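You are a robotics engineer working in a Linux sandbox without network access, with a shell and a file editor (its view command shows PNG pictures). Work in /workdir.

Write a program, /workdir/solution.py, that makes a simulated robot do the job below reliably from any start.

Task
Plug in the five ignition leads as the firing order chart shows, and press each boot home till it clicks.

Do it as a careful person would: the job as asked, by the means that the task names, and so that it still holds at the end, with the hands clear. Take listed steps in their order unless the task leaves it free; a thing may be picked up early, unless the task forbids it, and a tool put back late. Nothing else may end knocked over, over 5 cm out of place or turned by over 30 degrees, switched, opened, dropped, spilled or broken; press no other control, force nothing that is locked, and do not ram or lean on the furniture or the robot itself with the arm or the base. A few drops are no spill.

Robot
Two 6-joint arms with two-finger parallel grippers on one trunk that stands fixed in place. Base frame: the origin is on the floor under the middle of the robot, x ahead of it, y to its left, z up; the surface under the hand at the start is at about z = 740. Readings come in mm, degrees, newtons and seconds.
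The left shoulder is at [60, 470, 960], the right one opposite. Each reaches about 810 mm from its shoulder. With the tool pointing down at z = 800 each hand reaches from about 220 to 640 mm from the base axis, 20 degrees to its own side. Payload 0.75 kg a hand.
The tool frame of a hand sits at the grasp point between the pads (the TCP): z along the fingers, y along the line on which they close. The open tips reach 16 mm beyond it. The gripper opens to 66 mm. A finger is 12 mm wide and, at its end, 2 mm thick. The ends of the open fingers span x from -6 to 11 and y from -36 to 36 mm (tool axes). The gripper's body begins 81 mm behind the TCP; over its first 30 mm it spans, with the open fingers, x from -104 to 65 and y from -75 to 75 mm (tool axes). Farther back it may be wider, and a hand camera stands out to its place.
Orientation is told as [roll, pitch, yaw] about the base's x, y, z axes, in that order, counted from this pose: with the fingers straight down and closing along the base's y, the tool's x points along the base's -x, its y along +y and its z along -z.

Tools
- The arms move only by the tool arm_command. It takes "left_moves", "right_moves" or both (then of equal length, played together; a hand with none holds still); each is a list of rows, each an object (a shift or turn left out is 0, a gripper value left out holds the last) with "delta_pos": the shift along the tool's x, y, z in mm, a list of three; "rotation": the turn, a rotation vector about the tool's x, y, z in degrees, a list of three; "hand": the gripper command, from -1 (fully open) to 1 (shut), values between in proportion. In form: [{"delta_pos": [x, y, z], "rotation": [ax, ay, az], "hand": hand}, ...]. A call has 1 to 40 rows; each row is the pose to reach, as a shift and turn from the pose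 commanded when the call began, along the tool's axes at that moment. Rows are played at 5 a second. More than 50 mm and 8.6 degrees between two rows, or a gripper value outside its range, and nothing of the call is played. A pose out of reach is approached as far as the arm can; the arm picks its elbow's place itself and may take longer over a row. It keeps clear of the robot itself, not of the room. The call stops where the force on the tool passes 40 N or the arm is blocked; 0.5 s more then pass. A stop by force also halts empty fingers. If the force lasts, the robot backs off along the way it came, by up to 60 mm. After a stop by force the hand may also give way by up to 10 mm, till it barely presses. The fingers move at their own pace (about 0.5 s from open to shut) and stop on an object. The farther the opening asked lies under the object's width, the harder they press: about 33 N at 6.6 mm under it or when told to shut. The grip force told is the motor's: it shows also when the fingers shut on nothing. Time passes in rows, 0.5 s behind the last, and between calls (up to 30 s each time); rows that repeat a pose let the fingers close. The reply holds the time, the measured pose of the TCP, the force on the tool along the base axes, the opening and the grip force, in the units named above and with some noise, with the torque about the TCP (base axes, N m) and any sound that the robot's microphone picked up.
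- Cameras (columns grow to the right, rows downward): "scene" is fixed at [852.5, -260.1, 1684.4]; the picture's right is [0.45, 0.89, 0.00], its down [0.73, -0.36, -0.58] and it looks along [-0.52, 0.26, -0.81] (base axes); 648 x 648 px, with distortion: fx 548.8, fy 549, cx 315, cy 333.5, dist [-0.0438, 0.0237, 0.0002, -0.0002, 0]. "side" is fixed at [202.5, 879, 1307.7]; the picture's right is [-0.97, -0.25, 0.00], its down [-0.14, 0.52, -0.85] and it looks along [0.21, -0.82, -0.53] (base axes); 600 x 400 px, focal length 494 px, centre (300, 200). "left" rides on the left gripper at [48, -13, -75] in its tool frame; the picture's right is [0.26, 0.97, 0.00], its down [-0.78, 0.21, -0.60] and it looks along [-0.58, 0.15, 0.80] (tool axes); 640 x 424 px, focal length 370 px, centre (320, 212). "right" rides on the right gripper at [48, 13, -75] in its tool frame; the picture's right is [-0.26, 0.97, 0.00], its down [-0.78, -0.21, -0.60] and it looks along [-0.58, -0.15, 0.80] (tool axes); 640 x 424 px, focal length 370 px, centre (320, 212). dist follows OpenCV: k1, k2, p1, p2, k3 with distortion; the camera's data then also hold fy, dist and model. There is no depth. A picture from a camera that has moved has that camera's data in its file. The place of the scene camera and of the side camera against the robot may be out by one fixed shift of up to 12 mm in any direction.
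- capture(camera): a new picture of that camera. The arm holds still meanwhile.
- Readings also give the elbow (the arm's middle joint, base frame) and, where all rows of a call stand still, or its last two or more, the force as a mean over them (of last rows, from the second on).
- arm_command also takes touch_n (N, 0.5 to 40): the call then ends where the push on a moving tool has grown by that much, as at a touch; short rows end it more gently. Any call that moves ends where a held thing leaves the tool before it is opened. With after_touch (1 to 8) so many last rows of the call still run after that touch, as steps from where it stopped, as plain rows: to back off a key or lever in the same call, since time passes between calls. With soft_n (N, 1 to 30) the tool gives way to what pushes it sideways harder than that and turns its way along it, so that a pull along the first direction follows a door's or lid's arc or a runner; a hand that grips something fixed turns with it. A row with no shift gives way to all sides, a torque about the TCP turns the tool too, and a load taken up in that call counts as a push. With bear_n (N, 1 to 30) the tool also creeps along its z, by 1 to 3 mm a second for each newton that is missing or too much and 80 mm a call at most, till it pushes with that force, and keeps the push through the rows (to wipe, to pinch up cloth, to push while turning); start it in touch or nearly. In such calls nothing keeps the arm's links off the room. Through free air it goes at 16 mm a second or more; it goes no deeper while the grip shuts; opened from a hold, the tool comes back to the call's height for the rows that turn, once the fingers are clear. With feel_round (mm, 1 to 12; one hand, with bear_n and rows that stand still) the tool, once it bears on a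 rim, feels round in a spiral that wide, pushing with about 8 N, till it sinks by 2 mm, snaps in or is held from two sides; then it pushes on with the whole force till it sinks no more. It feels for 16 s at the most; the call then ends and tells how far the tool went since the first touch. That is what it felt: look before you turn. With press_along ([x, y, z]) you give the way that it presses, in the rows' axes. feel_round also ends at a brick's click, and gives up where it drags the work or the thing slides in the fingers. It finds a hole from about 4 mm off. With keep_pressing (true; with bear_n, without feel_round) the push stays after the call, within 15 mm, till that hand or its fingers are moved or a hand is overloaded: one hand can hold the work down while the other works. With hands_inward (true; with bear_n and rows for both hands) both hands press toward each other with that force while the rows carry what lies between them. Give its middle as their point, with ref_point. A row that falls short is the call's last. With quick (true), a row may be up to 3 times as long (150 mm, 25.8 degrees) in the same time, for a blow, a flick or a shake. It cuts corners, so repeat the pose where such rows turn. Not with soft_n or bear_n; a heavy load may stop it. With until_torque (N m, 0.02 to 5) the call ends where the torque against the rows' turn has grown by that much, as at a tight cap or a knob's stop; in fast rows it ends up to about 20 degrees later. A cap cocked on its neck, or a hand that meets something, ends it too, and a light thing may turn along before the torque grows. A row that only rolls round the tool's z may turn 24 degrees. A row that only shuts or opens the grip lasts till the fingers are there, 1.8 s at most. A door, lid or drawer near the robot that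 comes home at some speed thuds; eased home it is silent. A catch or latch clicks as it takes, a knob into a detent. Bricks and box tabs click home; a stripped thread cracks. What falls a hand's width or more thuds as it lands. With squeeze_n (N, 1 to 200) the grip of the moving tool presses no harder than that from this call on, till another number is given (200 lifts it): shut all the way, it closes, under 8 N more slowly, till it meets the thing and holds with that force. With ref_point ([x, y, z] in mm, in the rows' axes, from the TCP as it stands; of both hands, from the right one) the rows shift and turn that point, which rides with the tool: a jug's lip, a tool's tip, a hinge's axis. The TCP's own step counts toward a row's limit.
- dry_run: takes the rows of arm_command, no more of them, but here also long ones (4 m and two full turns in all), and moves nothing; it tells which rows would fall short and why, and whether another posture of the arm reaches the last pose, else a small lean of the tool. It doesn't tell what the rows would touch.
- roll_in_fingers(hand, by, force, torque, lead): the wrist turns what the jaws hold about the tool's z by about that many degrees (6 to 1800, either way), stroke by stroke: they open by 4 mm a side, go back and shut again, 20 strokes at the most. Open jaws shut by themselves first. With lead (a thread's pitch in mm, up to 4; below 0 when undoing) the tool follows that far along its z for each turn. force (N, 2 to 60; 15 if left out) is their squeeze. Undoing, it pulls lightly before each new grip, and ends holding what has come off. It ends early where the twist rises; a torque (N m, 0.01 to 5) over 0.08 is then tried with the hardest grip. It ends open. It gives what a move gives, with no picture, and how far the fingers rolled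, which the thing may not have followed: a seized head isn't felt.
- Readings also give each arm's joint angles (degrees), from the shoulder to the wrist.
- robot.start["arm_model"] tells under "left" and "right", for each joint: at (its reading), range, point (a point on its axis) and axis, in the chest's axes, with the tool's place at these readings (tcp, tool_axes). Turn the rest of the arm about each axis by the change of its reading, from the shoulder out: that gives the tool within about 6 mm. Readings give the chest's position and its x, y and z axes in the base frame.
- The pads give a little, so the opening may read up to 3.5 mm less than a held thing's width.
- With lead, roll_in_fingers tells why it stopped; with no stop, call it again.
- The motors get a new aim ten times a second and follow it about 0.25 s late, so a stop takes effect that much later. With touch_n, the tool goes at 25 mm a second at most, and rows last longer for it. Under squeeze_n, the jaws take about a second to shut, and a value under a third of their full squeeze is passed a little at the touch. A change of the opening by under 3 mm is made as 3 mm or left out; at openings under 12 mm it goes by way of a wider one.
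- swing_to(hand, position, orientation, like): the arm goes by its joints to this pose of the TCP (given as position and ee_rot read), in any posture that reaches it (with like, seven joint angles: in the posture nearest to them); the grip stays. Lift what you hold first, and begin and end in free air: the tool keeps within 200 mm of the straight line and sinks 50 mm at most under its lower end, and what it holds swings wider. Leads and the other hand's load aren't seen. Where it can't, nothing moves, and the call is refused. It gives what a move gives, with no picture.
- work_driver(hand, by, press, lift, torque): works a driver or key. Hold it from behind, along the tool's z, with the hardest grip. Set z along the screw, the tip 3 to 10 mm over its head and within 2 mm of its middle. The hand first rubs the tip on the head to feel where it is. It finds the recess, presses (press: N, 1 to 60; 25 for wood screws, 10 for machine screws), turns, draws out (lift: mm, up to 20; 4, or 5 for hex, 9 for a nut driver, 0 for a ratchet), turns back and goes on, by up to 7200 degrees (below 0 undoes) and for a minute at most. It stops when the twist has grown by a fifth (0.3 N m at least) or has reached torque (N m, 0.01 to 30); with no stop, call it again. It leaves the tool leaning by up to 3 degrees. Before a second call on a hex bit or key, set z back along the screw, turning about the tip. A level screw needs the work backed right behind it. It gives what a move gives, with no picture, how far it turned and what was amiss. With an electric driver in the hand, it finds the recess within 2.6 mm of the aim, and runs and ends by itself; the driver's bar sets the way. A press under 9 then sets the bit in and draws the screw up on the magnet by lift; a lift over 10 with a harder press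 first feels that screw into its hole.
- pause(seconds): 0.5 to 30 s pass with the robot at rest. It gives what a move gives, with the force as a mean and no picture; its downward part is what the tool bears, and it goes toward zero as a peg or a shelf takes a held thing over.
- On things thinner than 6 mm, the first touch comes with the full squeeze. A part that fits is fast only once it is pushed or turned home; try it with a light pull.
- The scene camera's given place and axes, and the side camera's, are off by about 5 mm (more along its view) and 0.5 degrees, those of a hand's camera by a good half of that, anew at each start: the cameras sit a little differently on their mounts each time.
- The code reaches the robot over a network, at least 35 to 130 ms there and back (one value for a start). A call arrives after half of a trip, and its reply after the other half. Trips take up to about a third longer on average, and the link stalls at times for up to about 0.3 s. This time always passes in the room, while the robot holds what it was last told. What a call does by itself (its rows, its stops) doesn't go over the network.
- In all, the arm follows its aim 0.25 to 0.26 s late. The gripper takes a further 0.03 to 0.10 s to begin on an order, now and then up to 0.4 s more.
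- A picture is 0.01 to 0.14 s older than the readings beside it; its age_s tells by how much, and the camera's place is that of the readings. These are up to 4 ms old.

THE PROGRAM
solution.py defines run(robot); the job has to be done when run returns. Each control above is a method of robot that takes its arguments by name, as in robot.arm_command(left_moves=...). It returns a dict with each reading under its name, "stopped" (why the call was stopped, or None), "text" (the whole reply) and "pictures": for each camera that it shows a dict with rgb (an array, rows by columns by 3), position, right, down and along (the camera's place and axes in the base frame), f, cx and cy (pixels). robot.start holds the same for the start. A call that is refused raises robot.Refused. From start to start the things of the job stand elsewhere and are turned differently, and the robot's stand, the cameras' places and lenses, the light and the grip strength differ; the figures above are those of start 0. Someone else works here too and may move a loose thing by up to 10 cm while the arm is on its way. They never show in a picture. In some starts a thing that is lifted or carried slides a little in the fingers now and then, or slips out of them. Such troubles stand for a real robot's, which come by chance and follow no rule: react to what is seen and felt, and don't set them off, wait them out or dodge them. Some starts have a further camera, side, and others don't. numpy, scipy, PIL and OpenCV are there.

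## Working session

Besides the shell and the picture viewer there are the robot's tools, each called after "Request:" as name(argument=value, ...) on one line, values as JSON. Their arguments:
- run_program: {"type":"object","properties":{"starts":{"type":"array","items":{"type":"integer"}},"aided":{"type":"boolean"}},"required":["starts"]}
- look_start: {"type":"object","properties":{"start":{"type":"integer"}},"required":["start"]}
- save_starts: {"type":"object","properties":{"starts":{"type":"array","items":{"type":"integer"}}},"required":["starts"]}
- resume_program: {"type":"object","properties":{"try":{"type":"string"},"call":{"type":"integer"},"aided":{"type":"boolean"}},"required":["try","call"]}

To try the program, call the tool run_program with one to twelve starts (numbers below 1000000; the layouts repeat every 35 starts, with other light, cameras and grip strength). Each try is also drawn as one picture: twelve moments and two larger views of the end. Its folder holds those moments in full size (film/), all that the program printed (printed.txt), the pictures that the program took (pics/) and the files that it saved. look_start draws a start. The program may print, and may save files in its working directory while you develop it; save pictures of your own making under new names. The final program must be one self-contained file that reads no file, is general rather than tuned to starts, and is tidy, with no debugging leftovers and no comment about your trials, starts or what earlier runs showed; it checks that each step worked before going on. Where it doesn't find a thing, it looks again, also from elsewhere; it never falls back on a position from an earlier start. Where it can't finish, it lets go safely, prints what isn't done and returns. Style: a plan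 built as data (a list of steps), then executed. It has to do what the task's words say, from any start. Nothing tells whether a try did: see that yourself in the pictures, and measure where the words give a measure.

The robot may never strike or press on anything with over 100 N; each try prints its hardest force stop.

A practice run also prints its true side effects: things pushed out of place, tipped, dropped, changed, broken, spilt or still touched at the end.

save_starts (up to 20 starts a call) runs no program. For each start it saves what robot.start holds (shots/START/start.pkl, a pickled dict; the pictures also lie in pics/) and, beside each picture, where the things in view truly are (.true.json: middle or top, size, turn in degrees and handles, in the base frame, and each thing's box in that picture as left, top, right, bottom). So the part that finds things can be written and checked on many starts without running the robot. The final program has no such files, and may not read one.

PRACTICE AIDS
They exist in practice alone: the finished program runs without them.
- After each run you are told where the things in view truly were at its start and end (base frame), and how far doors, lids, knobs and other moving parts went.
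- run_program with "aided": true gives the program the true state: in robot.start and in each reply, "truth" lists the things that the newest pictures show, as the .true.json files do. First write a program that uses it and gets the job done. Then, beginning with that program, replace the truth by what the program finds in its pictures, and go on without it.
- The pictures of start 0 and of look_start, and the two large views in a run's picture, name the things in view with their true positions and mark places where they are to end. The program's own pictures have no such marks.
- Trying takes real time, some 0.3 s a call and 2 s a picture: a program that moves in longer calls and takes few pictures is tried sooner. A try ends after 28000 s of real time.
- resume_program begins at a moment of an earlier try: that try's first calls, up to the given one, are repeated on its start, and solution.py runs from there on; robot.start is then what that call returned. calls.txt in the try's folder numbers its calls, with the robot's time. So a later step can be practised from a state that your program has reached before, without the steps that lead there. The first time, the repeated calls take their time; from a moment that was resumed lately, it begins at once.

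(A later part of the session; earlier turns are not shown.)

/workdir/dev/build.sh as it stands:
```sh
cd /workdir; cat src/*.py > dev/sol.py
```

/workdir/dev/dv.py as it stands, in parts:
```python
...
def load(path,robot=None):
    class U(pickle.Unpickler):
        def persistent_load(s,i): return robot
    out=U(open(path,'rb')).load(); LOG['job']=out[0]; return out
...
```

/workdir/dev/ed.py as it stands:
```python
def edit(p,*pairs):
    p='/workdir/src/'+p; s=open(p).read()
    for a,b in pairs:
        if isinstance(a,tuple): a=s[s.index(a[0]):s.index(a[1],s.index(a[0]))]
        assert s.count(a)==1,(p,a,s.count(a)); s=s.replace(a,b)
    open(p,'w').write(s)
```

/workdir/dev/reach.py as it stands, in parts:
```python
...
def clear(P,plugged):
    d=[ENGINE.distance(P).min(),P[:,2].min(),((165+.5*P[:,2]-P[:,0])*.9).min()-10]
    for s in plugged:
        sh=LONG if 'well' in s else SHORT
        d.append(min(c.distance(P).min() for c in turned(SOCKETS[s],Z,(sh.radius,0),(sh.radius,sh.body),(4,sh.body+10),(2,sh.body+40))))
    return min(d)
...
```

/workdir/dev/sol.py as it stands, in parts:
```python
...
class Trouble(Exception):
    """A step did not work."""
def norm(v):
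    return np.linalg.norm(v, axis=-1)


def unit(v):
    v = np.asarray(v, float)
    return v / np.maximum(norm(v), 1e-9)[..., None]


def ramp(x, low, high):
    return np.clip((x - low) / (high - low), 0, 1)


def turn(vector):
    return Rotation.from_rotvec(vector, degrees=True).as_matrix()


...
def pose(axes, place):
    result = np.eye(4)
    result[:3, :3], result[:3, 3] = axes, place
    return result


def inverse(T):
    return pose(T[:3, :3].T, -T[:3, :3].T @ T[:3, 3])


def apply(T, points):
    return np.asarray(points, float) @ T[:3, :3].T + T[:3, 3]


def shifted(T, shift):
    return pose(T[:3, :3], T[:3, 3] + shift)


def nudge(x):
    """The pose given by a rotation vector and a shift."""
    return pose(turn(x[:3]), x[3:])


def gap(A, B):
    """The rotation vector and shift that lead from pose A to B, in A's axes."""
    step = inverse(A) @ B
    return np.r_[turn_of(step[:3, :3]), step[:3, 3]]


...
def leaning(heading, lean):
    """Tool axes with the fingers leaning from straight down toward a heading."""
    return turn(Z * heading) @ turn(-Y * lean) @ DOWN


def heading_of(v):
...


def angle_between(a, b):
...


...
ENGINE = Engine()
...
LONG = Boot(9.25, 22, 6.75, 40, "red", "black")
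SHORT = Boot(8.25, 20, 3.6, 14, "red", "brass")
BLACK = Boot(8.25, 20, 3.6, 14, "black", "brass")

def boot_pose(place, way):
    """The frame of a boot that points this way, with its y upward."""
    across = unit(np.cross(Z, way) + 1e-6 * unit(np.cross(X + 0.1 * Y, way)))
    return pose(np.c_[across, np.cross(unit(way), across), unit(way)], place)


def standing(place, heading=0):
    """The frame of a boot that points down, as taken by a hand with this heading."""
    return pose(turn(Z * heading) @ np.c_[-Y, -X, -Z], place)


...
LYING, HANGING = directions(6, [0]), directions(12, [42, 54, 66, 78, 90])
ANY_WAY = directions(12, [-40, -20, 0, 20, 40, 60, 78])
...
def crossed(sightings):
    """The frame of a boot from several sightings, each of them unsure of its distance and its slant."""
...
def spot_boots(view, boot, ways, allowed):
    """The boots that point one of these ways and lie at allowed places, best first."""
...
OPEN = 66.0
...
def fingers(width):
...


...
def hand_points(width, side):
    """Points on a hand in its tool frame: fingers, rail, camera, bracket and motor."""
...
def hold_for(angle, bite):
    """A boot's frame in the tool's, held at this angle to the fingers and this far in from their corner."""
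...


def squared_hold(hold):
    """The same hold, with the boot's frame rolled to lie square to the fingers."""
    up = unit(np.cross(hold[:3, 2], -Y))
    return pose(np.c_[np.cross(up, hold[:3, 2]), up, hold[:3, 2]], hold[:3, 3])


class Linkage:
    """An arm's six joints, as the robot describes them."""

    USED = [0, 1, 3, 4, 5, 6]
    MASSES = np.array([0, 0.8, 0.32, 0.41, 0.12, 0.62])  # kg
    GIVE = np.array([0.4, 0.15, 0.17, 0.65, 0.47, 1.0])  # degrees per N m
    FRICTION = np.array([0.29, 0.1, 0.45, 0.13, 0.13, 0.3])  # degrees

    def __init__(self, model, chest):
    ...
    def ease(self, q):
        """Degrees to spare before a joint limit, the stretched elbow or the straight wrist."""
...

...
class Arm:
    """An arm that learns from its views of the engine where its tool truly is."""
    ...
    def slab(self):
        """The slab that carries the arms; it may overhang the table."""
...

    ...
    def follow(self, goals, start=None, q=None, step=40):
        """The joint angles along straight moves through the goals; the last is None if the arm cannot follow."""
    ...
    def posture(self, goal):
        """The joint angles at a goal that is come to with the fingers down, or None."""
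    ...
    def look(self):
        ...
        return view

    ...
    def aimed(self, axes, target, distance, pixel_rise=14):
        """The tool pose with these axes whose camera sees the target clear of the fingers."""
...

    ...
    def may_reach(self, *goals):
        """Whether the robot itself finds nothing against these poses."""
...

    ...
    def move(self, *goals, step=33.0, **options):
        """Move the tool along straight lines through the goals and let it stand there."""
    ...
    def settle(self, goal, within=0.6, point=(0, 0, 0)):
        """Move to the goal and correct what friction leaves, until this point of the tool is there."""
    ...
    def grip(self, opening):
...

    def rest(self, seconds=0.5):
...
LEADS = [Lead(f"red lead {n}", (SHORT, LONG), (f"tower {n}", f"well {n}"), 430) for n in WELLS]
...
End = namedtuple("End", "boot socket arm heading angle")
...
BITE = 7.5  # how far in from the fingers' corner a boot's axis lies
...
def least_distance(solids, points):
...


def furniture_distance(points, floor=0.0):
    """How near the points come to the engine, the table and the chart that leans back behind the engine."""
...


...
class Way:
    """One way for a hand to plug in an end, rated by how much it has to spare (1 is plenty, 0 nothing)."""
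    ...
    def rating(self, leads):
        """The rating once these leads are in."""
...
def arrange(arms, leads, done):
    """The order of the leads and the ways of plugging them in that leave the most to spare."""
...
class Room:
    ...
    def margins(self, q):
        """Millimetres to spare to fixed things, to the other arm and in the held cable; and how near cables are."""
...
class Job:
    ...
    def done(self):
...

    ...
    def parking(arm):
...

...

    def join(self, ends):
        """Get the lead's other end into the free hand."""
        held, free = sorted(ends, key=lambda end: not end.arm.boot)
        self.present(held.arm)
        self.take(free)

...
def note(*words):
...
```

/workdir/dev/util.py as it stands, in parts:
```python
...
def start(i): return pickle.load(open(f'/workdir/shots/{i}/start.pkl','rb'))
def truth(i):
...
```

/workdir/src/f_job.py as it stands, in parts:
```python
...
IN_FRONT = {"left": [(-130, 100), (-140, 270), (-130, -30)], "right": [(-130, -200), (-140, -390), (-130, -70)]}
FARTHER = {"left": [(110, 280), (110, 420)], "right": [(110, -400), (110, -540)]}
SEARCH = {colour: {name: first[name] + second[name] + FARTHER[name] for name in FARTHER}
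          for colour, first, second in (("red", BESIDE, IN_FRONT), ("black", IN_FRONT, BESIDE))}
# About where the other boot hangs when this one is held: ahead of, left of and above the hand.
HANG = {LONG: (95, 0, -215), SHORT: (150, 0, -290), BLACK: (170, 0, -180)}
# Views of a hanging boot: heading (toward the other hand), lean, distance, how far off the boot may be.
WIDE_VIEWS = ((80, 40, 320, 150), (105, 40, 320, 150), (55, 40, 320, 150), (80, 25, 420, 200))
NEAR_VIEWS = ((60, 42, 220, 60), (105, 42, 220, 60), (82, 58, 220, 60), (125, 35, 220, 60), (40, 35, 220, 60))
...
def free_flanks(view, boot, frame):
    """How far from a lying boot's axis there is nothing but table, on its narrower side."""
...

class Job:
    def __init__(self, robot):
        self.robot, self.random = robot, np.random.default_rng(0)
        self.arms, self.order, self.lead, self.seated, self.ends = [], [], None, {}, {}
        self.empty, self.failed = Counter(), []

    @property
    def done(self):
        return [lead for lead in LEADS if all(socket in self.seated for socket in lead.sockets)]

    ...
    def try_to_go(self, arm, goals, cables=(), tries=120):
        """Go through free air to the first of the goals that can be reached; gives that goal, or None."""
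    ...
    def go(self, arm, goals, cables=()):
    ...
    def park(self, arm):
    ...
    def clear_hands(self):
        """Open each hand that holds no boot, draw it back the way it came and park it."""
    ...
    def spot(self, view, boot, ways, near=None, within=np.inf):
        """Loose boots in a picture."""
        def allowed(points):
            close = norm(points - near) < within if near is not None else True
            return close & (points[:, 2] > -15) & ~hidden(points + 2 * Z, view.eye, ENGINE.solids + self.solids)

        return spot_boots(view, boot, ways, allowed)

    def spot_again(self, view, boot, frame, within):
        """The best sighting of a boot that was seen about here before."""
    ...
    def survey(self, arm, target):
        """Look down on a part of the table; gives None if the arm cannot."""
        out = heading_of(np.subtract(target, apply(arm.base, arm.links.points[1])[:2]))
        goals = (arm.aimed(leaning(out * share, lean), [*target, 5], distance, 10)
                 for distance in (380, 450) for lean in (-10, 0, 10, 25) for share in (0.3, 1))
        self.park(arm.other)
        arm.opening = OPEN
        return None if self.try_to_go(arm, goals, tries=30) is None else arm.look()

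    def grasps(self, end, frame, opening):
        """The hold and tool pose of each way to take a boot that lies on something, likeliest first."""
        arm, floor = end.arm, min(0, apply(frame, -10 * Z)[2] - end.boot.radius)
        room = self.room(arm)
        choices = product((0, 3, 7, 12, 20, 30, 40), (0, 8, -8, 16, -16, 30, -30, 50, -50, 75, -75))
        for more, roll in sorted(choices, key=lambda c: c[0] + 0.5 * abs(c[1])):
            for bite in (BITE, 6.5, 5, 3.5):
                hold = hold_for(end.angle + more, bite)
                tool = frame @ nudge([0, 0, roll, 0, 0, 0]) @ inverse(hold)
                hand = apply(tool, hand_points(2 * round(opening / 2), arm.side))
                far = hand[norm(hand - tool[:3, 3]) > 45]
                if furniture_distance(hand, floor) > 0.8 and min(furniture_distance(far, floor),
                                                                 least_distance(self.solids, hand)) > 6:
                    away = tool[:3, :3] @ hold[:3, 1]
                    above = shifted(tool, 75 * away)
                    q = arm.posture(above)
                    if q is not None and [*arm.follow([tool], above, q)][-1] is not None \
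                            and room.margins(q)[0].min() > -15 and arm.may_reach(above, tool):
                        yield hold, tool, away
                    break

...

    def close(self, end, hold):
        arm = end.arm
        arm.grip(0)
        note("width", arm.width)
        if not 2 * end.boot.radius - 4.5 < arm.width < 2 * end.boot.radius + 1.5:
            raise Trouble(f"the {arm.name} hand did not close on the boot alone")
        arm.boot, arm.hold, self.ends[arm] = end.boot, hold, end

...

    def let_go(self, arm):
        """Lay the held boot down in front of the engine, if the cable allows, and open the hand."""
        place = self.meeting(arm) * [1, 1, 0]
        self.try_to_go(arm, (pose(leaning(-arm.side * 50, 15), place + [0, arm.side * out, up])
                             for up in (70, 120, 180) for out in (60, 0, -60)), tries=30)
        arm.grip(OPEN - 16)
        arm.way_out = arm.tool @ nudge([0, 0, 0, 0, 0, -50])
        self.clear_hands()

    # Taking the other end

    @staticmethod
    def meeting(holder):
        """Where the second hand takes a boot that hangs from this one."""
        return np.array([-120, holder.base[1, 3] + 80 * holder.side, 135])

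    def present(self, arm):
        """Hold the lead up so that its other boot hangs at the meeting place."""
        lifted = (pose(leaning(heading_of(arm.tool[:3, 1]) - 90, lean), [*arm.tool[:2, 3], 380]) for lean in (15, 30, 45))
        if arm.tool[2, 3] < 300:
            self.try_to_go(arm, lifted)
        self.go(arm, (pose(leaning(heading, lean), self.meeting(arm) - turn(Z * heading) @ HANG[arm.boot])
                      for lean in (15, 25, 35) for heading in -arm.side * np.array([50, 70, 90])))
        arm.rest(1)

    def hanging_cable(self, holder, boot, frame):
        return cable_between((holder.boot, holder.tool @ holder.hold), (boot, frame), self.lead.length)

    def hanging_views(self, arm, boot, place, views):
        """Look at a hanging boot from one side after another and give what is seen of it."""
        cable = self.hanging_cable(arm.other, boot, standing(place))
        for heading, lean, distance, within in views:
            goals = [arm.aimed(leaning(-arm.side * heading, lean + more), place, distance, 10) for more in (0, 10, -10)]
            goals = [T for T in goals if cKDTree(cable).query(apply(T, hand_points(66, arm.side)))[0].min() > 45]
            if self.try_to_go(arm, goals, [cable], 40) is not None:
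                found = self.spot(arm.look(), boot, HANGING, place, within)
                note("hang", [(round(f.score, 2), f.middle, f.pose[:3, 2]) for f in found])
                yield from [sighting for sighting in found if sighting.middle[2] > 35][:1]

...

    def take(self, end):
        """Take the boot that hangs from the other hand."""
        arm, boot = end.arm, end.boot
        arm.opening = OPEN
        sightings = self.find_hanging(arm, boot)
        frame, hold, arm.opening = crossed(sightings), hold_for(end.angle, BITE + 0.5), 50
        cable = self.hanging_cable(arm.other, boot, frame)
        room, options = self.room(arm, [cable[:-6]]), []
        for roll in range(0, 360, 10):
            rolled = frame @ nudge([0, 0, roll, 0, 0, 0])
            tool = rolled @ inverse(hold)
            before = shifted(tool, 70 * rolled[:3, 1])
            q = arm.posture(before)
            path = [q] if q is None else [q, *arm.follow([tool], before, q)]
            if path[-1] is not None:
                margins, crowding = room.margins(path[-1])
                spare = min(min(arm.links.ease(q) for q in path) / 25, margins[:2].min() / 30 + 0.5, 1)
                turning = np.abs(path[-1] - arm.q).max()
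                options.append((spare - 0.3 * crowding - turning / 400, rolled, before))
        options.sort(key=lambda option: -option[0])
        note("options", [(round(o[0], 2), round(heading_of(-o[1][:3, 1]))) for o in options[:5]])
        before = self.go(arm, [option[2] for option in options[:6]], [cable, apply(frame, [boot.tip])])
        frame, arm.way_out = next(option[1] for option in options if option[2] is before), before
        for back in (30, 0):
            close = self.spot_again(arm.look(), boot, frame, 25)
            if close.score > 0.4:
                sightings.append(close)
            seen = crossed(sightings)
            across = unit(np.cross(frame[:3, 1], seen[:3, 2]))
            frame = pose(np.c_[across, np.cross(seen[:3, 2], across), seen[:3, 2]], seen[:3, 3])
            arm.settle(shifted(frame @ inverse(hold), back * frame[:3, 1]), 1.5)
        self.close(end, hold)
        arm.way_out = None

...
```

```bash
cd /workdir/dev; cat t8.py; cat t13.py | head -30; python3 -c "
from util import *
st=start(15); print(st['arm_model']['left']['range'], st['arm_model']['right']['range'])
for t in truth(15): print(t)
" | cut -c1-260; ls ../shots | wc -l
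```

```text
import sys; from dv import *; from util import *
V=views('/workdir/runs/'+sys.argv[1]); ims=[]
idx=eval('np.r_['+sys.argv[2]+']')
for i in idx:
    v=V[i]; w=mkview(v,5,tan=v[8]); w.tan=v[8]
    nxt=next((u for u in V[i+1:] if u[1]==v[1] and u[6] is not None),v)
    boot=Boot(*v[7]); hold=nxt[6] if tuple(nxt[7])==tuple(v[7]) else v[6]
    print(i,fmt(gap(v[6],hold)),fmt(apply(hold,boot.tip)))
    ims.append(crop_fit(w,boot,v[4]@hold,3,150,250))
sheet(ims,5,'a')
import sys; from dv import *; from util import *
ims=[]
for i in (0,10,3,54):
    st=start(i)
    for n in ('scene','side'):
        if n not in st['pictures']: continue
        p=st['pictures'][n]; v=View(p,given_pose(p)); im=np.clip(v.rgb.astype(float)**.7*6,0,255).astype(np.uint8)
        x0,x1,y1,z0,z1=eval(sys.argv[1])
        for z in (z0,z1):
            P=v.project(rectangle(((x0+x1)/2,0,z),X*(x1-x0)/2,Y*y1,60)[0])
            for u in P: cv2.circle(im,tuple(np.round(u).astype(int)),1,(0,255,255) if z==z1 else (255,0,255),-1)
        ims.append(im)
sheet(ims[:6],3,'a')
[[-175.0, 175.0], [-104.0, 70.0], [0.0, 0.0], [2.0, 178.0], [-175.0, 175.0], [-105.0, 126.0], [-175.0, 175.0]] [[-175.0, 175.0], [-104.0, 70.0], [0.0, 0.0], [2.0, 178.0], [-175.0, 175.0], [-105.0, 126.0], [-175.0, 175.0]]
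{'name': 'red ignition lead', 'centre': [523.0, 265.0, 746.0], 'corners': [[467.0, 346.0, 747.0], [438.0, 322.0, 749.0], [575.0, 198.0, 743.0], [598.0, 222.0, 743.0]], 'top_z': 753.0, 'box': [353, 174, 498, 264]}
{'name': 'red short boot', 'centre': [459.0, 364.0, 749.0], 'size': [17.0, 17.0, 44.0], 'yaw': -139.0, 'tilt': 97, 'foot_top_z': [736.0, 763.0], 'box': [506, 190, 543, 204]}
{'name': 'red long boot', 'centre': [408.0, 338.0, 749.0], 'size': [19.0, 19.0, 72.0], 'yaw': -117.0, 'tilt': 91, 'foot_top_z': [736.0, 762.0], 'box': [493, 127, 560, 179]}
{'name': 'red ignition lead', 'centre': [477.0, 202.0, 756.0], 'corners': [[513.0, 259.0, 752.0], [381.0, 157.0, 748.0], [394.0, 152.0, 746.0], [555.0, 219.0, 752.0]], 'top_z': 768.0, 'box': [356, 88, 427, 248]}
{'name': 'red short boot', 'centre': [394.0, 211.0, 748.0], 'size': [17.0, 17.0, 44.0], 'yaw': 53.0, 'tilt': 88, 'foot_top_z': [736.0, 760.0], 'box': [401, 97, 440, 132]}
{'name': 'red long boot', 'centre': [352.0, 176.0, 749.0], 'size': [19.0, 19.0, 72.0], 'yaw': 57.0, 'tilt': 90, 'foot_top_z': [736.0, 761.0], 'box': [371, 30, 439, 94]}
{'name': 'red ignition lead', 'centre': [534.0, -265.0, 762.0], 'corners': [[623.0, -257.0, 779.0], [434.0, -257.0, 748.0], [433.0, -271.0, 755.0], [623.0, -270.0, 762.0]], 'top_z': 789.0}
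{'name': 'red short boot', 'centre': [414.0, -254.0, 749.0], 'size': [17.0, 17.0, 44.0], 'yaw': -96.0, 'tilt': 92, 'foot_top_z': [738.0, 759.0]}
{'name': 'red long boot', 'centre': [399.0, -276.0, 751.0], 'size': [19.0, 19.0, 72.0], 'yaw': -83.0, 'tilt': 83, 'foot_top_z': [735.0, 767.0]}
{'name': 'red ignition lead', 'centre': [491.0, -342.0, 744.0], 'corners': [[559.0, -285.0, 743.0], [385.0, -370.0, 748.0], [418.0, -413.0, 749.0], [574.0, -316.0, 743.0]], 'top_z': 749.0}
{'name': 'red short boot', 'centre': [367.0, -379.0, 748.0], 'size': [17.0, 17.0, 44.0], 'yaw': 115.0, 'tilt': 90, 'foot_top_z': [737.0, 759.0]}
{'name': 'red long boot', 'centre': [387.0, -427.0, 749.0], 'size': [19.0, 19.0, 72.0], 'yaw': 114.0, 'tilt': 90, 'foot_top_z': [736.0, 761.0]}
{'name': 'black ignition lead', 'centre': [352.0, -67.0, 744.0], 'corners': [[365.0, 70.0, 748.0], [340.0, -203.0, 748.0], [340.0, -203.0, 748.0], [365.0, 70.0, 748.0]], 'top_z': 748.0, 'box': [169, 0, 289, 52]}
{'name': 'black short boot', 'centre': [367.0, 90.0, 748.0], 'size': [17.0, 17.0, 44.0], 'yaw': -5.0, 'tilt': 90, 'foot_top_z': [737.0, 759.0], 'box': [287, 43, 334, 69]}
{'name': 'black short boot', 'centre': [338.0, -223.0, 748.0], 'size': [17.0, 17.0, 44.0], 'yaw': 174.0, 'tilt': 90, 'foot_top_z': [737.0, 759.0]}
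{'name': 'firing order chart', 'centre': [762.0, -123.0, 873.0], 'size': [420.0, 193.0, 265.0], 'yaw': -91.0, 'tilt': 0, 'foot_top_z': [740.0, 1005.0], 'box': [0, 258, 260, 424]}
41
```

```bash
cd /workdir/dev; cat > t14.py <<'E'
from util import *
from sol import *
import time,sys
bases=pickle.load(open('bases.pk','rb'))
for i in map(int,sys.argv[1:]):
    st=start(i)
    class Rb: start=st
    arms=[Arm(Rb,h,bases[i]) for h in('left','right')]; done=[]
    print(i, np.round(inverse(bases[i])[:3,3]))
    for lead,ends in arrange(arms,LEADS,[]):
        for e in ends:
            if e.boot is LONG:
                print('  ',e.socket,e.arm.name,e.heading,' '.join(f"{a}/{b}:{max(Way(e._replace(heading=e.heading+m),hold_for(a,b)).rating(done) for m in (0,4,-4,8,-8,16,-16,30,-30)):.2f}" for a,b in product((45,49,52,54,56,60),(7.5,9.5))),flush=True)
        done.append(lead)
E
(python3 t14.py 0 3 > /tmp/a1 & python3 t14.py 28 10 > /tmp/a2; wait); cat /tmp/a1 /tmp/a2; grep -h 'ways well\|^v.* hold\|grasp\|== .* join' ../runs/031_start63/log.txt | cut -c1-200 | head -40
```

```text
0 [406.  66. 740.]
   well 3 right 67.5 45/7.5:0.89 45/9.5:0.89 49/7.5:0.83 49/9.5:0.83 52/7.5:0.79 52/9.5:0.97 54/7.5:0.76 54/9.5:0.87 56/7.5:0.69 56/9.5:0.62 60/7.5:0.35 60/9.5:0.38
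   well 4 right 60.0 45/7.5:0.89 45/9.5:0.89 49/7.5:0.83 49/9.5:0.83 52/7.5:0.79 52/9.5:0.97 54/7.5:0.76 54/9.5:0.92 56/7.5:0.74 56/9.5:0.87 60/7.5:0.69 60/9.5:0.83
   well 2 left -97.5 45/7.5:0.86 45/9.5:0.86 49/7.5:0.82 49/9.5:0.81 52/7.5:0.79 52/9.5:0.96 54/7.5:0.76 54/9.5:0.80 56/7.5:0.43 56/9.5:0.43 60/7.5:-0.16 60/9.5:-0.16
   well 1 left -60.0 45/7.5:0.89 45/9.5:0.89 49/7.5:0.83 49/9.5:0.83 52/7.5:0.79 52/9.5:0.97 54/7.5:0.76 54/9.5:0.92 56/7.5:0.74 56/9.5:0.87 60/7.5:0.69 60/9.5:0.83
3 [458. 165. 740.]
   well 3 right 52.5 45/7.5:0.30 45/9.5:0.24 49/7.5:0.48 49/9.5:0.44 52/7.5:0.50 52/9.5:0.46 54/7.5:0.48 54/9.5:0.44 56/7.5:0.52 56/9.5:0.48 60/7.5:0.51 60/9.5:0.52
   well 4 right 60.0 45/7.5:0.88 45/9.5:0.88 49/7.5:0.83 49/9.5:0.83 52/7.5:0.79 52/9.5:0.97 54/7.5:0.76 54/9.5:0.92 56/7.5:0.74 56/9.5:0.87 60/7.5:0.69 60/9.5:0.83
   well 1 left -52.5 45/7.5:0.89 45/9.5:0.89 49/7.5:0.83 49/9.5:0.83 52/7.5:0.79 52/9.5:0.97 54/7.5:0.76 54/9.5:0.92 56/7.5:0.74 56/9.5:0.87 60/7.5:0.69 60/9.5:0.83
   well 2 left -82.5 45/7.5:0.14 45/9.5:0.13 49/7.5:0.13 49/9.5:0.10 52/7.5:0.12 52/9.5:0.08 54/7.5:0.03 54/9.5:0.06 56/7.5:-0.10 56/9.5:-0.07 60/7.5:-0.10 60/9.5:-0.16
28 [452. 154. 740.]
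   well 3 right 60.0 45/7.5:0.64 45/9.5:0.61 49/7.5:0.68 49/9.5:0.64 52/7.5:0.68 52/9.5:0.69 54/7.5:0.70 54/9.5:0.67 56/7.5:0.63 56/9.5:0.56 60/7.5:0.42 60/9.5:0.45
   well 4 right 60.0 45/7.5:0.88 45/9.5:0.88 49/7.5:0.83 49/9.5:0.83 52/7.5:0.79 52/9.5:0.97 54/7.5:0.76 54/9.5:0.92 56/7.5:0.74 56/9.5:0.87 60/7.5:0.69 60/9.5:0.83
   well 2 left -97.5 45/7.5:0.86 45/9.5:0.86 49/7.5:0.81 49/9.5:0.81 52/7.5:0.78 52/9.5:0.94 54/7.5:0.76 54/9.5:0.80 56/7.5:0.43 56/9.5:0.43 60/7.5:-0.16 60/9.5:-0.16
   well 1 left -52.5 45/7.5:0.89 45/9.5:0.89 49/7.5:0.83 49/9.5:0.83 52/7.5:0.79 52/9.5:0.97 54/7.5:0.76 54/9.5:0.92 56/7.5:0.74 56/9.5:0.87 60/7.5:0.69 60/9.5:0.83
10 [341.  14. 740.]
   well 3 right 67.5 45/7.5:0.89 45/9.5:0.89 49/7.5:0.83 49/9.5:0.83 52/7.5:0.79 52/9.5:0.97 54/7.5:0.76 54/9.5:0.92 56/7.5:0.69 56/9.5:0.62 60/7.5:0.35 60/9.5:0.38
   well 4 right 75.0 45/7.5:0.89 45/9.5:0.89 49/7.5:0.83 49/9.5:0.83 52/7.5:0.79 52/9.5:0.97 54/7.5:0.76 54/9.5:0.92 56/7.5:0.74 56/9.5:0.87 60/7.5:0.69 60/9.5:0.83
   well 2 left -97.5 45/7.5:0.87 45/9.5:0.86 49/7.5:0.82 49/9.5:0.82 52/7.5:0.79 52/9.5:0.97 54/7.5:0.76 54/9.5:0.80 56/7.5:0.43 56/9.5:0.43 60/7.5:-0.16 60/9.5:-0.16
   well 1 left -67.5 45/7.5:0.89 45/9.5:0.89 49/7.5:0.83 49/9.5:0.83 52/7.5:0.79 52/9.5:0.97 54/7.5:0.76 54/9.5:0.92 56/7.5:0.74 56/9.5:0.87 60/7.5:0.69 60/9.5:0.83
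grasp 51.99 0.44 34.0
== red lead 3 join call 53 t=94 cpu=18
v19@78 hold right [-1.66 0.08 0. -0.33 -0.46 0.98] 0.68 [76, 32, 50, 73, 41, 33] 16.4
ways well 3 [(64.0, 0.66), (60.0, 0.65), (68.0, 0.56)] 53.66 [ 0.35 -3.65 -10.74]
v20@79 hold left [-0.14 -0.39 -0. 0.03 0.52 -0.73] 0.66 [56, 23, 22, 21, 24, 40] 15.6
v21@84 hold left [ 0.59 0.23 -0.02 0.01 -0.29 -0.01] 0.65 [56, 29, 56, 33, 23, 56] 15.6
v22@108 hold right [ 0.02 -0.03 0. 0.08 -0.09 0.04] 0.79 [88, 87, 68, 86, 43, 51] 16.4
grasp 54.99 0.64 34.0
== red lead 4 join call 150 t=239 cpu=22
v32@173 hold left [-1.6 0.01 0. 0.15 -0.61 0.42] 0.72 [59, 18, 36, 34, 23, 17] 14.8
v33@174 hold right [-3.46 0.08 0. -0.08 9.68 -1.76] 0.73 [78, 35, 38, 44, 40, 47] 16.4
ways well 4 [(64.0, 0.88), (68.0, 0.88), (76.0, 0.88)] 52.45 [ 0.09 -13.94 -8.1 ]
v34@183 hold left [-0.59 -0.08 -0. -0.08 -0.07 0.13] 0.67 [55, 34, 29, 12, 22, 22] 14.8
v35@207 hold right [ 0.95 -0. 0. -0.04 0.45 -0.37] 0.73 [80, 36, 44, 33, 29, 38] 16.4
grasp 59.99 0.09 34.0
== black lead join call 244 t=377 cpu=28
v44@263 hold left [-0.48 0.24 -0.01 0.16 -1.18 0.47] 0.73 [61, 38, 43, 62, 42, 39] 14.8
v45@264 hold right [-0.17 0.03 -0. -0.06 -0.23 -0.47] 0.62 [55, 25, 25, 22, 33, 28] 15.6
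v46@268 hold right [-0.38 0.04 -0. 0.03 0.21 0.43] 0.66 [61, 61, 61, 61, 60, 61] 15.6
v47@291 hold left [-0.43 -0.15 -0. -0.03 0.01 -0.06] 0.65 [56, 23, 55, 38, 23, 32] 14.8
grasp 49.0 0.40 34.0
== red lead 2 join call 325 t=499 cpu=34
v57@344 hold left [-2.74 0.54 -0. 0.29 -0.46 1.02] 0.64 [83, 56, 55, 56, 80, 46] 16.4
ways well 2 [(-101.5, 0.83), (-97.5, 0.83), (-93.5, 0.82)] 51.74 [ -0.2 -3.27 -10.19]
v58@345 hold right [-0.34 -0.62 0.03 -0.14 -0.47 0. ] 0.69 [61, 28, 26, 61, 24, 32] 15.3
v59@349 hold right [-1.02 0.32 -0.02 -0.25 0.79 0.88] 0.63 [56, 24, 19, 56, 38, 56] 15.3
v60@372 hold left [-0.4 -0.11 0. -0.05 0.11 0.1 ] 0.75 [95, 93, 95, 96, 60, 60] 16.4
grasp 59.99 0.54 34.0
== red lead 1 join call 418 t=641 cpu=39
== red lead 1 join call 437 t=684 cpu=44
== red lead 1 join call 459 t=727 cpu=48
== red lead 1 join call 480 t=768 cpu=52
== red lead 1 join call 504 t=812 cpu=56
v90@522 hold right [-3.37 -0.28 0. -0.1 0.14 0.67] 0.65 [58, 57, 59, 57, 57, 33] 14.8
v91@523 hold left [-7.94 1.5 0.06 0.63 0.8 4.24] 0.8 [69, 95, 48, 94, 53, 49] 17.7
ways well 1 [(-52.5, 1.0), (-48.5, 1.0), (-56.5, 1.0)] 56.95 [ -0.27 -3.64 -13.89]
v92@527 hold right [ 0.13 -0.03 0. -0.04 -0.1 -0.03] 0.63 [57, 22, 37, 24, 53, 57] 14.8
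v93@528 hold left [ 0.11 -0.09 -0. -0.03 -0.05 0.01] 0.78 [96, 95, 65, 87, 95, 76] 17.7
ways well 1 [(-52.5, 1.0), (-48.5, 1.0), (-56.5, 1.0)] 56.83 [ -0.26 -3.62 -13.89]
v94@536 hold right [-0.03 0.45 -0. -0.07 -0.06 0.02] 0.62 [55, 56, 35, 28, 35, 22] 14.8
```

```bash
cd /workdir/dev; cp -r ../src ../src_033; cat > /tmp/e1.py <<'E'
import sys; sys.path.insert(0,'/workdir/dev')
from ed import edit
edit('f_job.py',
('''FARTHER = {"left": [(110, 280), (110, 420)], "right": [(110, -400), (110, -540)]}
''','''FARTHER = {"left": [(110, 280), (110, 420), (20, 30)], "right": [(110, -400), (110, -540), (20, -130)]}
'''),
('SHORT: (150, 0, -290)','SHORT: (120, 0, -305)'),
('''class Job:
''','''class Grasp(namedtuple("Grasp", "angle roll bite opening")):
    """A way to take a boot: its angle to the fingers, the hand's roll about it, its depth in the jaws, their opening."""

    @property
    def hold(self):
        return hold_for(self.angle, self.bite)

    def tool(self, frame, back=0):
        """The tool's pose at a boot with this frame, or this far short of it."""
        return frame @ nudge([0, 0, self.roll, 0, 0, 0]) @ shifted(inverse(self.hold), back * Y)

    def unlike(self, other):
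        return np.abs(np.subtract(self, other)) @ [1, 0.5, 4, 0.3]


def agree(a, b):
    """Whether two sightings from different sides are of the same boot."""
    middle = apply(crossed([a, b]), -10 * Z)
    return (max(angle_between(middle - s.eye, s.middle - s.eye) for s in (a, b)) < 0.7
            and angle_between(a.pose[:3, 2], b.pose[:3, 2]) < 25)


class Job:
'''),
('''        return spot_boots(view, boot, ways, allowed)
''','''        return [sighting for sighting in spot_boots(view, boot, ways, allowed)
                if least_distance(ENGINE.solids + self.solids, sighting.middle[None]) > 0]
'''),
('for lean in (-10, 0, 10, 25) for share','for lean in (-22, -10, 0, 10, 25) for share'),
(('    def grasps(self','    def close(self'),'''    def grasps(self, end, frame, liked):
        """The ways to take a boot that lies on something, those most like the given one first."""
        arm, floor = end.arm, min(0, apply(frame, -10 * Z)[2] - end.boot.radius)
        room, solids, tried = self.room(arm), self.solids + [arm.slab], Counter()
        choices = product({*(end.angle + np.array([0, 3, 7, 12, 20])), 80, 90},
                          {side * roll for side in (1, -1) for roll in (0, 8, 12, 16, 20, 25, 30, 40, 50, 75)},
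                          (BITE, 6.5, 5, 3.8, 2.8), {liked.opening, 2 * end.boot.radius + 5.5})
        for grasp in sorted((Grasp(*choice) for choice in choices), key=liked.unlike):
            if tried[grasp[:2]]:
                continue
            tool, above = grasp.tool(frame), grasp.tool(frame, 75)
            hand = apply(tool, hand_points(2 * round(grasp.opening / 2), arm.side))
            if furniture_distance(hand, floor) > 0.4:
                tried[grasp[:2]] += 1
                if min(furniture_distance(hand[norm(hand - tool[:3, 3]) > 45], floor), least_distance(solids, hand)) > 6:
                    q = arm.posture(above)
                    if q is not None and [*arm.follow([tool], above, q)][-1] is not None \\
                            and room.margins(q)[0].min() > -15 and arm.may_reach(above, tool):
                        yield grasp

    def merit(self, end, view, sighting):
        """How good a boot is to pick up (0 to 1)."""
        best = Grasp(end.angle, 0, BITE, 28)
        grasp = next(self.grasps(end, sighting.pose, best), None)
        if grasp is None:
            return 0
        failures = sum(norm(sighting.middle - place) < 20 for place in self.failed)
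        return (ramp(sighting.score, 0, 0.55) * (0.3 + 0.7 * ramp(free_flanks(view, end.boot, sighting.pose), 11, 18))
                * (1 - 0.6 * ramp(best.unlike(grasp), 0, 45)) * 0.4 ** failures)

    def choose_boot(self, ends):
        """Look over the table for a handy boot; failing one, for any of this kind of lead that a hand can take."""
        colour, rated, views = ends[0].boot.colour, [(0, None, None)], []

        def rate(end, view, ways, worth):
            found = [(worth * self.merit(end, view, sighting), end, sighting) for sighting in self.spot(view, end.boot, ways)]
            note("survey", end.arm.name, end.boot.pin, [(round(m, 2), round(s.score, 2), s.middle) for m, _, s in found])
            rated.extend(found)
            rated.sort(key=lambda choice: -choice[0])
            return bool(found)

        places = [(end, place) for places in zip(*(SEARCH[colour][end.arm.name] for end in ends[::-1]))
                  for end, place in zip(ends[::-1], places)]
        for k, (end, place) in enumerate(sorted(places, key=lambda choice: self.empty[colour, choice[1]])):
            view = self.survey(end.arm, place)
            self.empty[colour, place] += view is None or not rate(end, view, LYING, 1)
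            views += [(end.arm, view)] if view else []
            if rated[0][0] > max(0.9 - 0.12 * k, 0.15):
                return rated[0][1:]
        for (arm, view), end in product(views, ends):
            rate(end._replace(arm=arm), view, ANY_WAY, 0.8 if end.arm is arm else 0.4)
        if rated[0][1] is None:
            raise Trouble(f"no {colour} boot lies within reach")
        return rated[0][1:]

    def fetch(self, lead, ends):
        """Pick up a lead of this kind; one that only the wrong hand can take is laid down elsewhere first."""
        self.lead = lead
        for _ in range(3):
            end, sighting = self.choose_boot(ends)
            self.failed.append(sighting.middle)
            self.pick(end, sighting.pose)
            self.failed.pop()
            if any(end.arm is right.arm and end.boot is right.boot for right in ends):
                self.ends[end.arm] = next(right for right in ends if right.arm is end.arm)
                return
            self.let_go(end.arm)
        raise Trouble("the lead does not come to lie handy")

    def pick(self, end, frame):
        """Pick a lead up by this boot."""
        arm, boot, grasp = end.arm, end.boot, Grasp(end.angle, 0, BITE, 34)
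        self.park(arm.other)
        for height, within in ((75, 60), (28, 20), (0, 0)):
            grasp = next(self.grasps(end, frame, grasp._replace(bite=BITE)), None)
            if grasp is None:
                raise Trouble("there is no room to take the boot")
            arm.opening = 34 if height == 75 else grasp.opening
            if height == 75 or norm(gap(arm.tool, grasp.tool(frame))[:3]) > 20:
                self.go(arm, [grasp.tool(frame, 75)])
            arm.way_out = grasp.tool(frame, 75)
            if height < 75:
                arm.settle(grasp.tool(frame, height), 1.5 if height or grasp.bite > 5 else 0.7)
            if height:
                view = arm.look()
                seen = self.spot_again(view, boot, frame, within)
                if seen.score < 0.3:
                    raise Trouble("the boot is no longer where it was")
                frame = boot_pose(seen.pose[:3, 3], seen.pose[:3, 2])
            if height == 75:
                grasp = Grasp(end.angle, 0, BITE, np.clip(2 * free_flanks(view, boot, frame) - 7, 2 * boot.radius + 5.5, 34))
        note("grasp", grasp)
        self.close(end, grasp.hold)
        arm.move(arm.way_out)

'''),
(('    def let_go(self','    # Taking the other end'),'''    def let_go(self, arm):
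        """Lay the held boot down, beside the engine or as near the table as its cable allows, and open the hand."""
        lean = min(angle_between(arm.hold[:3, 2], Z) - 90, 0)
        if self.room(arm).anchor is None:
            self.lift(arm)
            places = [(x, 335 * arm.side - 65) for x in (-50, -10)]
            if self.try_to_go(arm, (pose(leaning(arm.side * 10, 15), [*place, 380]) for place in places)) is not None:
                self.try_to_go(arm, (pose(leaning(arm.side * 10, lean * share), [*arm.tool[:2, 3], 28])
                                     for share in (0.8, 0.4, 0)), tries=1)
            self.empty.clear()
        else:
            place = self.meeting(arm) * [1, 1, 0]
            self.try_to_go(arm, (pose(leaning(-arm.side * 50, 15), place + [0, arm.side * out, up])
                                 for up in (70, 120, 180) for out in (60, 0, -60)), tries=30)
        arm.grip(OPEN - 16)
        arm.way_out = arm.tool @ nudge([0, 0, 0, 0, 0, -50])
        self.clear_hands()

'''),
(('    def present(self','    def hanging_cable'),'''    def lift(self, arm):
        """Raise the held lead till it hangs free."""
        if arm.tool[2, 3] < 300:
            heading = heading_of(arm.tool[:3, 1]) - 90
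            self.try_to_go(arm, (pose(leaning(heading, lean), [*arm.tool[:2, 3], 380]) for lean in (15, 30, 45)))

    def present(self, arm):
        """Hold the lead up so that its other boot hangs at the meeting place, best with the hand clear of the slab."""
        self.lift(arm)
        steep = max(angle_between(arm.hold[:3, 2], Z) - 60, 0)
        goals = [pose(leaning(heading, lean), self.meeting(arm) - turn(Z * heading) @ HANG[arm.boot])
                 for lean in (15 + steep, 25 + steep, 35) for heading in -arm.side * np.array([50, 60, 70, 80, 90])]
        self.go(arm, sorted(goals, key=lambda goal: goal[0, 3] < arm.slab.high[0] + 20))
        arm.rest(1)

'''),
(('    def hanging_views(self','    def take(self'),'''    def sight_hanging(self, arm, boot, place, views, enough):
        """Look at a hanging boot from side after side, till two sightings agree or one scores enough."""
        cable, seen = self.hanging_cable(arm.other, boot, standing(place)), []
        for heading, lean, distance, within in views:
            goals = [arm.aimed(leaning(-arm.side * heading, lean + more), place, distance, 10) for more in (0, 10, -10)]
            goals = [T for T in goals if cKDTree(cable).query(apply(T, hand_points(66, arm.side)))[0].min() > 45]
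            if self.try_to_go(arm, goals, [cable], 40) is not None:
                found = [s for s in self.spot(arm.look(), boot, HANGING, place, within) if s.middle[2] > 35]
                note("hang", [(round(f.score, 2), f.middle, f.pose[:3, 2]) for f in found])
                pairs = [pair for pair in product(seen, found) if agree(*pair)]
                if pairs:
                    return list(max(pairs, key=lambda pair: pair[0].score + pair[1].score))
                seen = sorted(seen + found, key=lambda sighting: -sighting.score)
                if seen and seen[0].score > enough:
                    break
        return seen[:1]

    def find_hanging(self, arm, boot):
        """Sightings of the boot that hangs from the other hand, once that has brought it to the meeting place."""
        holder, meeting = arm.other, self.meeting(arm.other)
        rough = self.sight_hanging(arm, boot, meeting, WIDE_VIEWS, 0.45)
        if not rough:
            raise Trouble("the hanging boot is not to be seen")
        place, before = apply(crossed(rough), -10 * Z), holder.tool
        note("hang offset", turn(Z * (90 - heading_of(before[:3, 1]))) @ (place - before[:3, 3]))
        if (np.abs(meeting - place) > [25, 80, 35]).any():
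            shift = np.clip(meeting - place, -80, 80) * [1, 0, 1]
            self.try_to_go(holder, [shifted(before, share * shift) for share in (1, 0.6, 0.3, 0)])
            holder.rest(1.5)
        sightings = self.sight_hanging(arm, boot, place + holder.tool[:3, 3] - before[:3, 3], NEAR_VIEWS, np.inf)
        if len(sightings) < 2:
            raise Trouble("the hanging boot is not to be made out")
        return sightings

'''),
('''        frame, hold, arm.opening = crossed(sightings), hold_for(end.angle, BITE + 0.5), 50
''','''        # At a smaller angle the gripper's motor would push the cable away.
        frame, hold, arm.opening = crossed(sightings), hold_for(max(end.angle, 53), BITE + 1.5), 50
'''),
('''        for back in (30, 0):
            close = self.spot_again(arm.look(), boot, frame, 25)
            if close.score > 0.4:
                sightings.append(close)
            seen = crossed(sightings)
''','''        for back in (30, 0, 0):
            close = self.spot_again(arm.look(), boot, frame, 25)
            if close.score > 0.4:
                # A boot that has been brushed aside is no longer where the earlier sightings put it.
                moved = norm(np.cross(apply(frame, -10 * Z) - close.eye, unit(close.middle - close.eye))) > 4
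                sightings = [close] if moved else sightings + [close]
            seen = crossed(sightings)
'''),
)
E
python3 /tmp/e1.py && sh build.sh && python3 -c "import sol"; grep -h 'refind' ../runs/031_start63/log.txt | cut -c1-160 | head -50
```

```text
v12@45 refind [-0.75 -0.18 -0. -0.03 1.29 -0.24] [0.91]
v13@49 refind [-0.32 -0.04 -0. 0.09 -0.45 -0.27] [0.81]
v17@66 refind [ 1.94 -0.71 0. -0.07 0.09 -0.02] [0.92]
v18@70 refind [ 1.3 -0.47 -0. 0.05 0.3 0. ] [0.9]
v25@141 refind [-0.05 0.21 -0. 0.09 -0.41 -0.81] [1.0]
v26@145 refind [-0.07 -0.02 -0. -0.01 0.52 -0.11] [0.93]
v30@163 refind [ -0.33 0.8 110.3 -1.89 14.17 -6.62] [0.57, 0.58]
v31@167 refind [-1.17 -0.01 -0. -0.75 11. -3.07] [0.87]
v37@237 refind [ 0.67 0.08 -0. -0.31 0.22 -0.28] [0.99]
v38@240 refind [ 0.36 -0.05 -0. -0.09 -0.45 -0.36] [0.9]
v42@255 refind [ 0.47 0.02 -1.13 0.06 0.61 0.11] [0.54, 0.54]
v43@259 refind [ 0.38 0.27 -56.95 0.21 0.94 -0.24] [0.52, 0.52]
v50@317 refind [ 7.05 0.25 -0. 0.29 1.23 0.55] [1.0]
v51@321 refind [-0.19 -0.08 -0. -0.01 -0.03 0.17] [0.92]
v55@338 refind [ 0.48 0.07 -0. 0.11 0.75 -0.52] [0.96]
v56@340 refind [-0. 0.13 -0. 0.33 -0.48 -0.77] [0.87]
v63@404 refind [ 0.06 -0.53 0. 0.7 -0.19 -0.51] [1.0]
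v64@409 refind [-0.59 -0.08 -0. 0.07 0.19 0.01] [1.0]
v68@429 refind [ 0.17 -1.43 159.85 0.15 1.09 -0.72] [0.69, 0.7]
v69@431 refind [ 0.16 -0.01 -0. -0.05 0.76 0.31] [0.81]
v73@447 refind [ 0.58 -0.03 -0. 0.32 0.74 -0.06] [0.87]
v74@451 refind [ 0.15 -0.01 -0. 0.18 1.01 -0.11] [0.85]
v78@469 refind [ 1.21 0.2 -0. 1.97 -2.09 0.46] [0.86]
v79@473 refind [ 0.22 -0.16 -0. -0.13 -0.33 0.14] [0.84]
v83@490 refind [ 0.94 0.13 -0. 1.51 -1.3 1.23] [0.86]
v84@496 refind [ 0.37 0. -0. 0.31 -0.57 0.26] [0.9]
v88@514 refind [ 0.89 -0.11 -0. 0.08 0.6 0.02] [0.8]
v89@518 refind [ 0.1 -0.01 -0. 0.01 0.72 -0.13] [0.84]
```

```bash
cd /workdir/dev; cat > /tmp/e2.py <<'E'
import sys; sys.path.insert(0,'/workdir/dev')
from ed import edit
edit('f_job.py',
(('    def take(self','    def join(self'),'''    def sides_to_take(self, arm, grasp, frame, cable):
        """A hanging boot's frame, rolled toward each side that the hand can take it from, best first."""
        room, rated = self.room(arm, [cable[:-6]]), []
        for roll in range(0, 360, 10):
            rolled = frame @ nudge([0, 0, roll, 0, 0, 0])
            before = grasp.tool(rolled, 70)
            q = arm.posture(before)
            path = [q] if q is None else [q, *arm.follow([grasp.tool(rolled)], before, q)]
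            if path[-1] is not None:
                margins, crowding = room.margins(path[-1])
                spare = min(min(arm.links.ease(q) for q in path) / 25, margins[:2].min() / 30 + 0.5, 1)
                rated.append((spare - 0.3 * crowding - np.abs(path[-1] - arm.q).max() / 400, rolled))
        rated.sort(key=lambda side: -side[0])
        note("options", [(round(o[0], 2), round(heading_of(-o[1][:3, 1]))) for o in rated[:5]])
        return [rolled for _, rolled in rated]

    def take(self, end):
        """Take the boot that hangs from the other hand."""
        arm, boot, grasp = end.arm, end.boot, Grasp(max(end.angle, 53), 0, BITE + 1.5, 50)
        arm.opening = OPEN
        sightings = self.find_hanging(arm, boot)
        frame, arm.opening = crossed(sightings), grasp.opening
        cable = self.hanging_cable(arm.other, boot, frame)
        sides = [(side, grasp.tool(side, 70)) for side in self.sides_to_take(arm, grasp, frame, cable)[:6]]
        arm.way_out = self.go(arm, [before for _, before in sides], [cable, apply(frame, [boot.tip])])
        frame = next(side for side, before in sides if before is arm.way_out)
        for back in (30, 0):
            near = self.spot_again(arm.look(), boot, frame, 25)
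            if near.score > 0.7 and norm(near.middle - apply(frame, -10 * Z)) > 4:
                sightings = [near]
            elif near.score > 0.4:
                sightings.append(near)
            seen = crossed(sightings)
            frame = boot_pose(seen[:3, 3], seen[:3, 2], frame[:3, 1])
            arm.settle(grasp.tool(frame, back), 1.5)
        for _ in range(2):
            near = self.spot_again(arm.look(), boot, frame, 25)
            if near.score < 0.4 or gap(frame, near.pose)[4] > -3.5:
                break
            # The gripper's motor has met the cable and pushes the boot away.
            grasp = grasp._replace(angle=grasp.angle + 4)
            arm.settle(grasp.tool(frame), 1.5)
        self.close(end, grasp.hold)
        arm.way_out = None

'''))
edit('b_shapes.py',
(('def boot_pose(','def standing('),'''def boot_pose(place, way, up=Z):
    """The frame of a boot that points this way, with its y upward."""
    across = unit(np.cross(up, way) + 1e-6 * unit(np.cross(X + 0.1 * Y, way)))
    return pose(np.c_[across, np.cross(unit(way), across), unit(way)], place)


'''))
edit('d_arm.py',
(('def squared_hold(','class Linkage'),'''def squared_hold(hold):
    """The same hold, with the boot's frame rolled to lie square to the fingers."""
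    return boot_pose(hold[:3, 3], hold[:3, 2], np.cross(hold[:3, 2], -Y))


'''))
E
python3 /tmp/e2.py && sh build.sh; cat > t15.py <<'E'
from util import *
from sol import *
import sol,time,sys
sol.note=lambda *a:None
bases=pickle.load(open('bases.pk','rb'))
Arm.may_reach=lambda s,*g: True
for i in map(int,sys.argv[1:]):
    st=start(i)
    class Rb: start=st
    job=Job(Rb); job.arms=[Arm(Rb,h,bases[i]) for h in('left','right')]; job.arms[0].other,job.arms[1].other=job.arms[::-1]
    for a in job.arms: a.q=a.posture(job.parking(a))
    T=truth(i); leads=[t for t in T if 'lead' in t['name']]; out=[]; t0=time.time()
    for t in T:
        if 'boot' not in t['name']: continue
        boot=BLACK if 'black' in t['name'] else LONG if 'long' in t['name'] else SHORT
        c=np.array(t['centre']); L=min((l for l in leads if l['name'][:3]==t['name'][:3]),key=lambda l:min(norm(np.array(l['corners'])-c)))
        w=turn(Z*(t['yaw']+90))@X
        if w@(c-L['centre'])<0: w=-w
        fr=boot_pose(apply(bases[i],c+w*(-4 if boot is LONG else 8)),w); fr[2,3]=max(fr[2,3],boot.radius)
        s=''
        for a in job.arms:
            e=End(boot,'coil',a,0,49 if boot is LONG else 55); b=Grasp(e.angle,0,BITE,28)
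            if abs(c[1]-470*a.side)>620: continue
            g=next(job.grasps(e,fr,b),None)
            s+=a.name[0].upper()+('-' if g is None else f'{b.unlike(g):.0f}'+(f'[{g.angle},{g.roll},{g.bite}]' if b.unlike(g)>15 else ''))
        out.append((c[1],{LONG:'l',SHORT:'s',BLACK:'b'}[boot]+':'+s))
    print(i,round(time.time()-t0),' '.join(s for _,s in sorted(out)[::-1]),flush=True)
E
python3 -c "
import sol,numpy as np
h=sol.hold_for(50,7); print(np.abs(sol.squared_hold(h)-h).max())"; (python3 t15.py $(seq 0 17) > /tmp/a1 & python3 t15.py $(seq 18 34) > /tmp/a2; wait); cat /tmp/a1 /tmp/a2
```

```text
1.5372308865766513e-07
0 1 s:L0 l:L0 s:L0 b:L18[55,12,5] l:L0 b:L17[58,-8,5]R17[58,-8,5] s:R0 l:R0 s:R0 l:R0
1 0 s:L0 l:L0 s:L0 l:L15 b:L0R0 b:R0 s:R0 l:R0 s:R0 l:R0
2 0 s:L0 l:L0 s:L0 l:L7 b:L20[75,0,7.5]R0 b:R0 s:R0 l:R3 s:R0 l:R0
3 1 s:L0 l:L0 s:L0 l:L0 b:L0 b:L0R12 s:L60[90,16,3.8]R0 l:R0 s:R0 l:R0
4 0 s:L0 l:L0 s:L0 l:L0 b:L0R0 s:R0 b:R0 l:R0 s:R0 l:R0
5 1 s:L0 l:L0 s:L0 l:L0 b:L0 b:L0R12 s:L66[90,20,2.8]R0 l:R0 s:R0 l:R0
6 0 s:L0 l:L0 s:L0 l:L28[69,8,6.5] b:L18[55,-12,5] b:R0 s:R43[80,-12,5] l:R28[69,-8,6.5] s:R0 l:R0
7 0 s:L0 l:L0 s:L20[75,0,7.5] l:L31[80,0,7.5] b:L25[55,-16,3.8]R25[55,-16,3.8] b:R0 s:R0 l:R0 s:R0 l:R0
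8 0 s:L0 l:L0 s:L0 l:L0 b:L51[75,20,2.8] b:R18[55,-12,5] s:R44[80,-8,3.8] l:R31[80,0,7.5] s:R0 l:R0
9 0 s:L0 l:L0 s:L0 l:L0 b:L0R0 b:R0 s:R25[80,0,7.5] l:R8 s:R0 l:R0
10 0 s:L0 l:L0 s:L0 b:L43[67,20,2.8] l:L3 b:L43[67,-20,2.8]R43[67,-20,2.8] s:R3 l:R0 s:R0 l:R0
11 0 s:L0 l:L0 s:L0 l:L0 b:L0R0 b:R0 s:R0 l:R0 s:R0 l:R0
12 1 s:L0 l:L0 s:L0 l:L0R- b:L0R0 b:R0 s:R20[75,0,7.5] l:R3 s:R0 l:R0
13 1 s:L0 l:L0 s:L0 l:L20[69,0,7.5]R- b:L0R0 b:R0 s:R0 l:R0 s:R0 l:R0
14 0 s:L0 l:L0 s:L0 l:L0 b:L0R0 b:R0 s:R0 l:R0 s:R0 l:R0
15 0 s:L0 l:L0 s:L20[75,0,7.5] l:L20[69,0,7.5] b:L21[58,-12,5]R21[58,-12,5] b:R0 s:R0 l:R0 s:R0 l:R0
16 0 s:L0 l:L0 s:L0 l:L0 b:L3R3 b:R25[55,-16,3.8] s:R7 l:R0 s:R0 l:R0
17 0 s:L0 l:L0 s:L0 l:L0 b:L0 b:L0R0 s:R0 l:R0 s:R0 l:R0
18 1 s:L0 l:L0 s:L0 b:L0 l:L0 b:L0R0 s:R3 l:R0 s:R0 l:R0
19 0 s:L0 l:L0 s:L0 l:L0 b:L14R14 b:R0 s:R0 l:R0 s:R0 l:R0
20 1 s:L0 l:L0 s:L0 l:L3 b:L-R- s:R26[62,-8,3.8] b:R14 l:R0 s:R0 l:R0
21 0 s:L0 l:L0 s:L0 l:L0 b:L0 b:L0R0 s:R0 l:R0 s:R12 l:R0
22 0 s:L0 l:L0 s:L0 l:L0 b:L14 b:L0R0 s:R0 s:R0 l:R0 l:R0
23 0 s:L0 l:L0 s:L0 l:L0 b:L26[67,8,5]R14 s:R14 b:R0 l:R0 s:R0 l:R0
24 0 s:L0 l:L0 s:L12 l:L20[69,0,7.5] b:L0R0 b:R0 s:R0 l:R0 s:R0 l:R0
25 0 s:L0 l:L0 s:L0 l:L0 b:L0 b:L0R0 s:R0 l:R0 s:R0 l:R0
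26 0 s:L0 l:L0 s:L0 l:L0 b:L0 b:L0R0 s:R0 l:R0 s:R0 l:R0
27 0 s:L0 l:L0 s:L12 l:L31[80,0,7.5] b:L0 b:L0R0 s:R0 l:R0 s:R0 l:R0
28 0 s:L0 l:L0 s:L0 l:L0 b:L0 b:L0R20[75,0,7.5] s:L18[55,12,5]R0 l:R3 s:R0 l:R0
29 1 s:L0 l:L0 s:L0 l:L0 b:L0 b:L0R3 s:L-R0 l:R0 s:R0 l:R0
30 0 s:L0 l:L0 s:L0 l:L0 b:L25[62,-12,5] b:L14R14 s:R0 l:R7 s:R0 l:R0
31 0 s:L0 l:L0 s:L0 b:L0 l:L16[49,12,5] b:L0R0 s:R12 l:R0 s:R0 l:R0
32 0 s:L0 l:L0 s:L0 l:L3 b:L0R0 b:R2 s:R0 l:R0 s:R0 l:R0
33 0 s:L0 l:L0 s:L0 l:L0 b:L20[75,0,7.5]R0 b:R14 s:R0 l:R3 s:R7 l:R0
34 0 s:L0 l:L0 s:L0 l:L12 b:L14 b:R0 s:R0 l:R0 s:R0 l:R0
```

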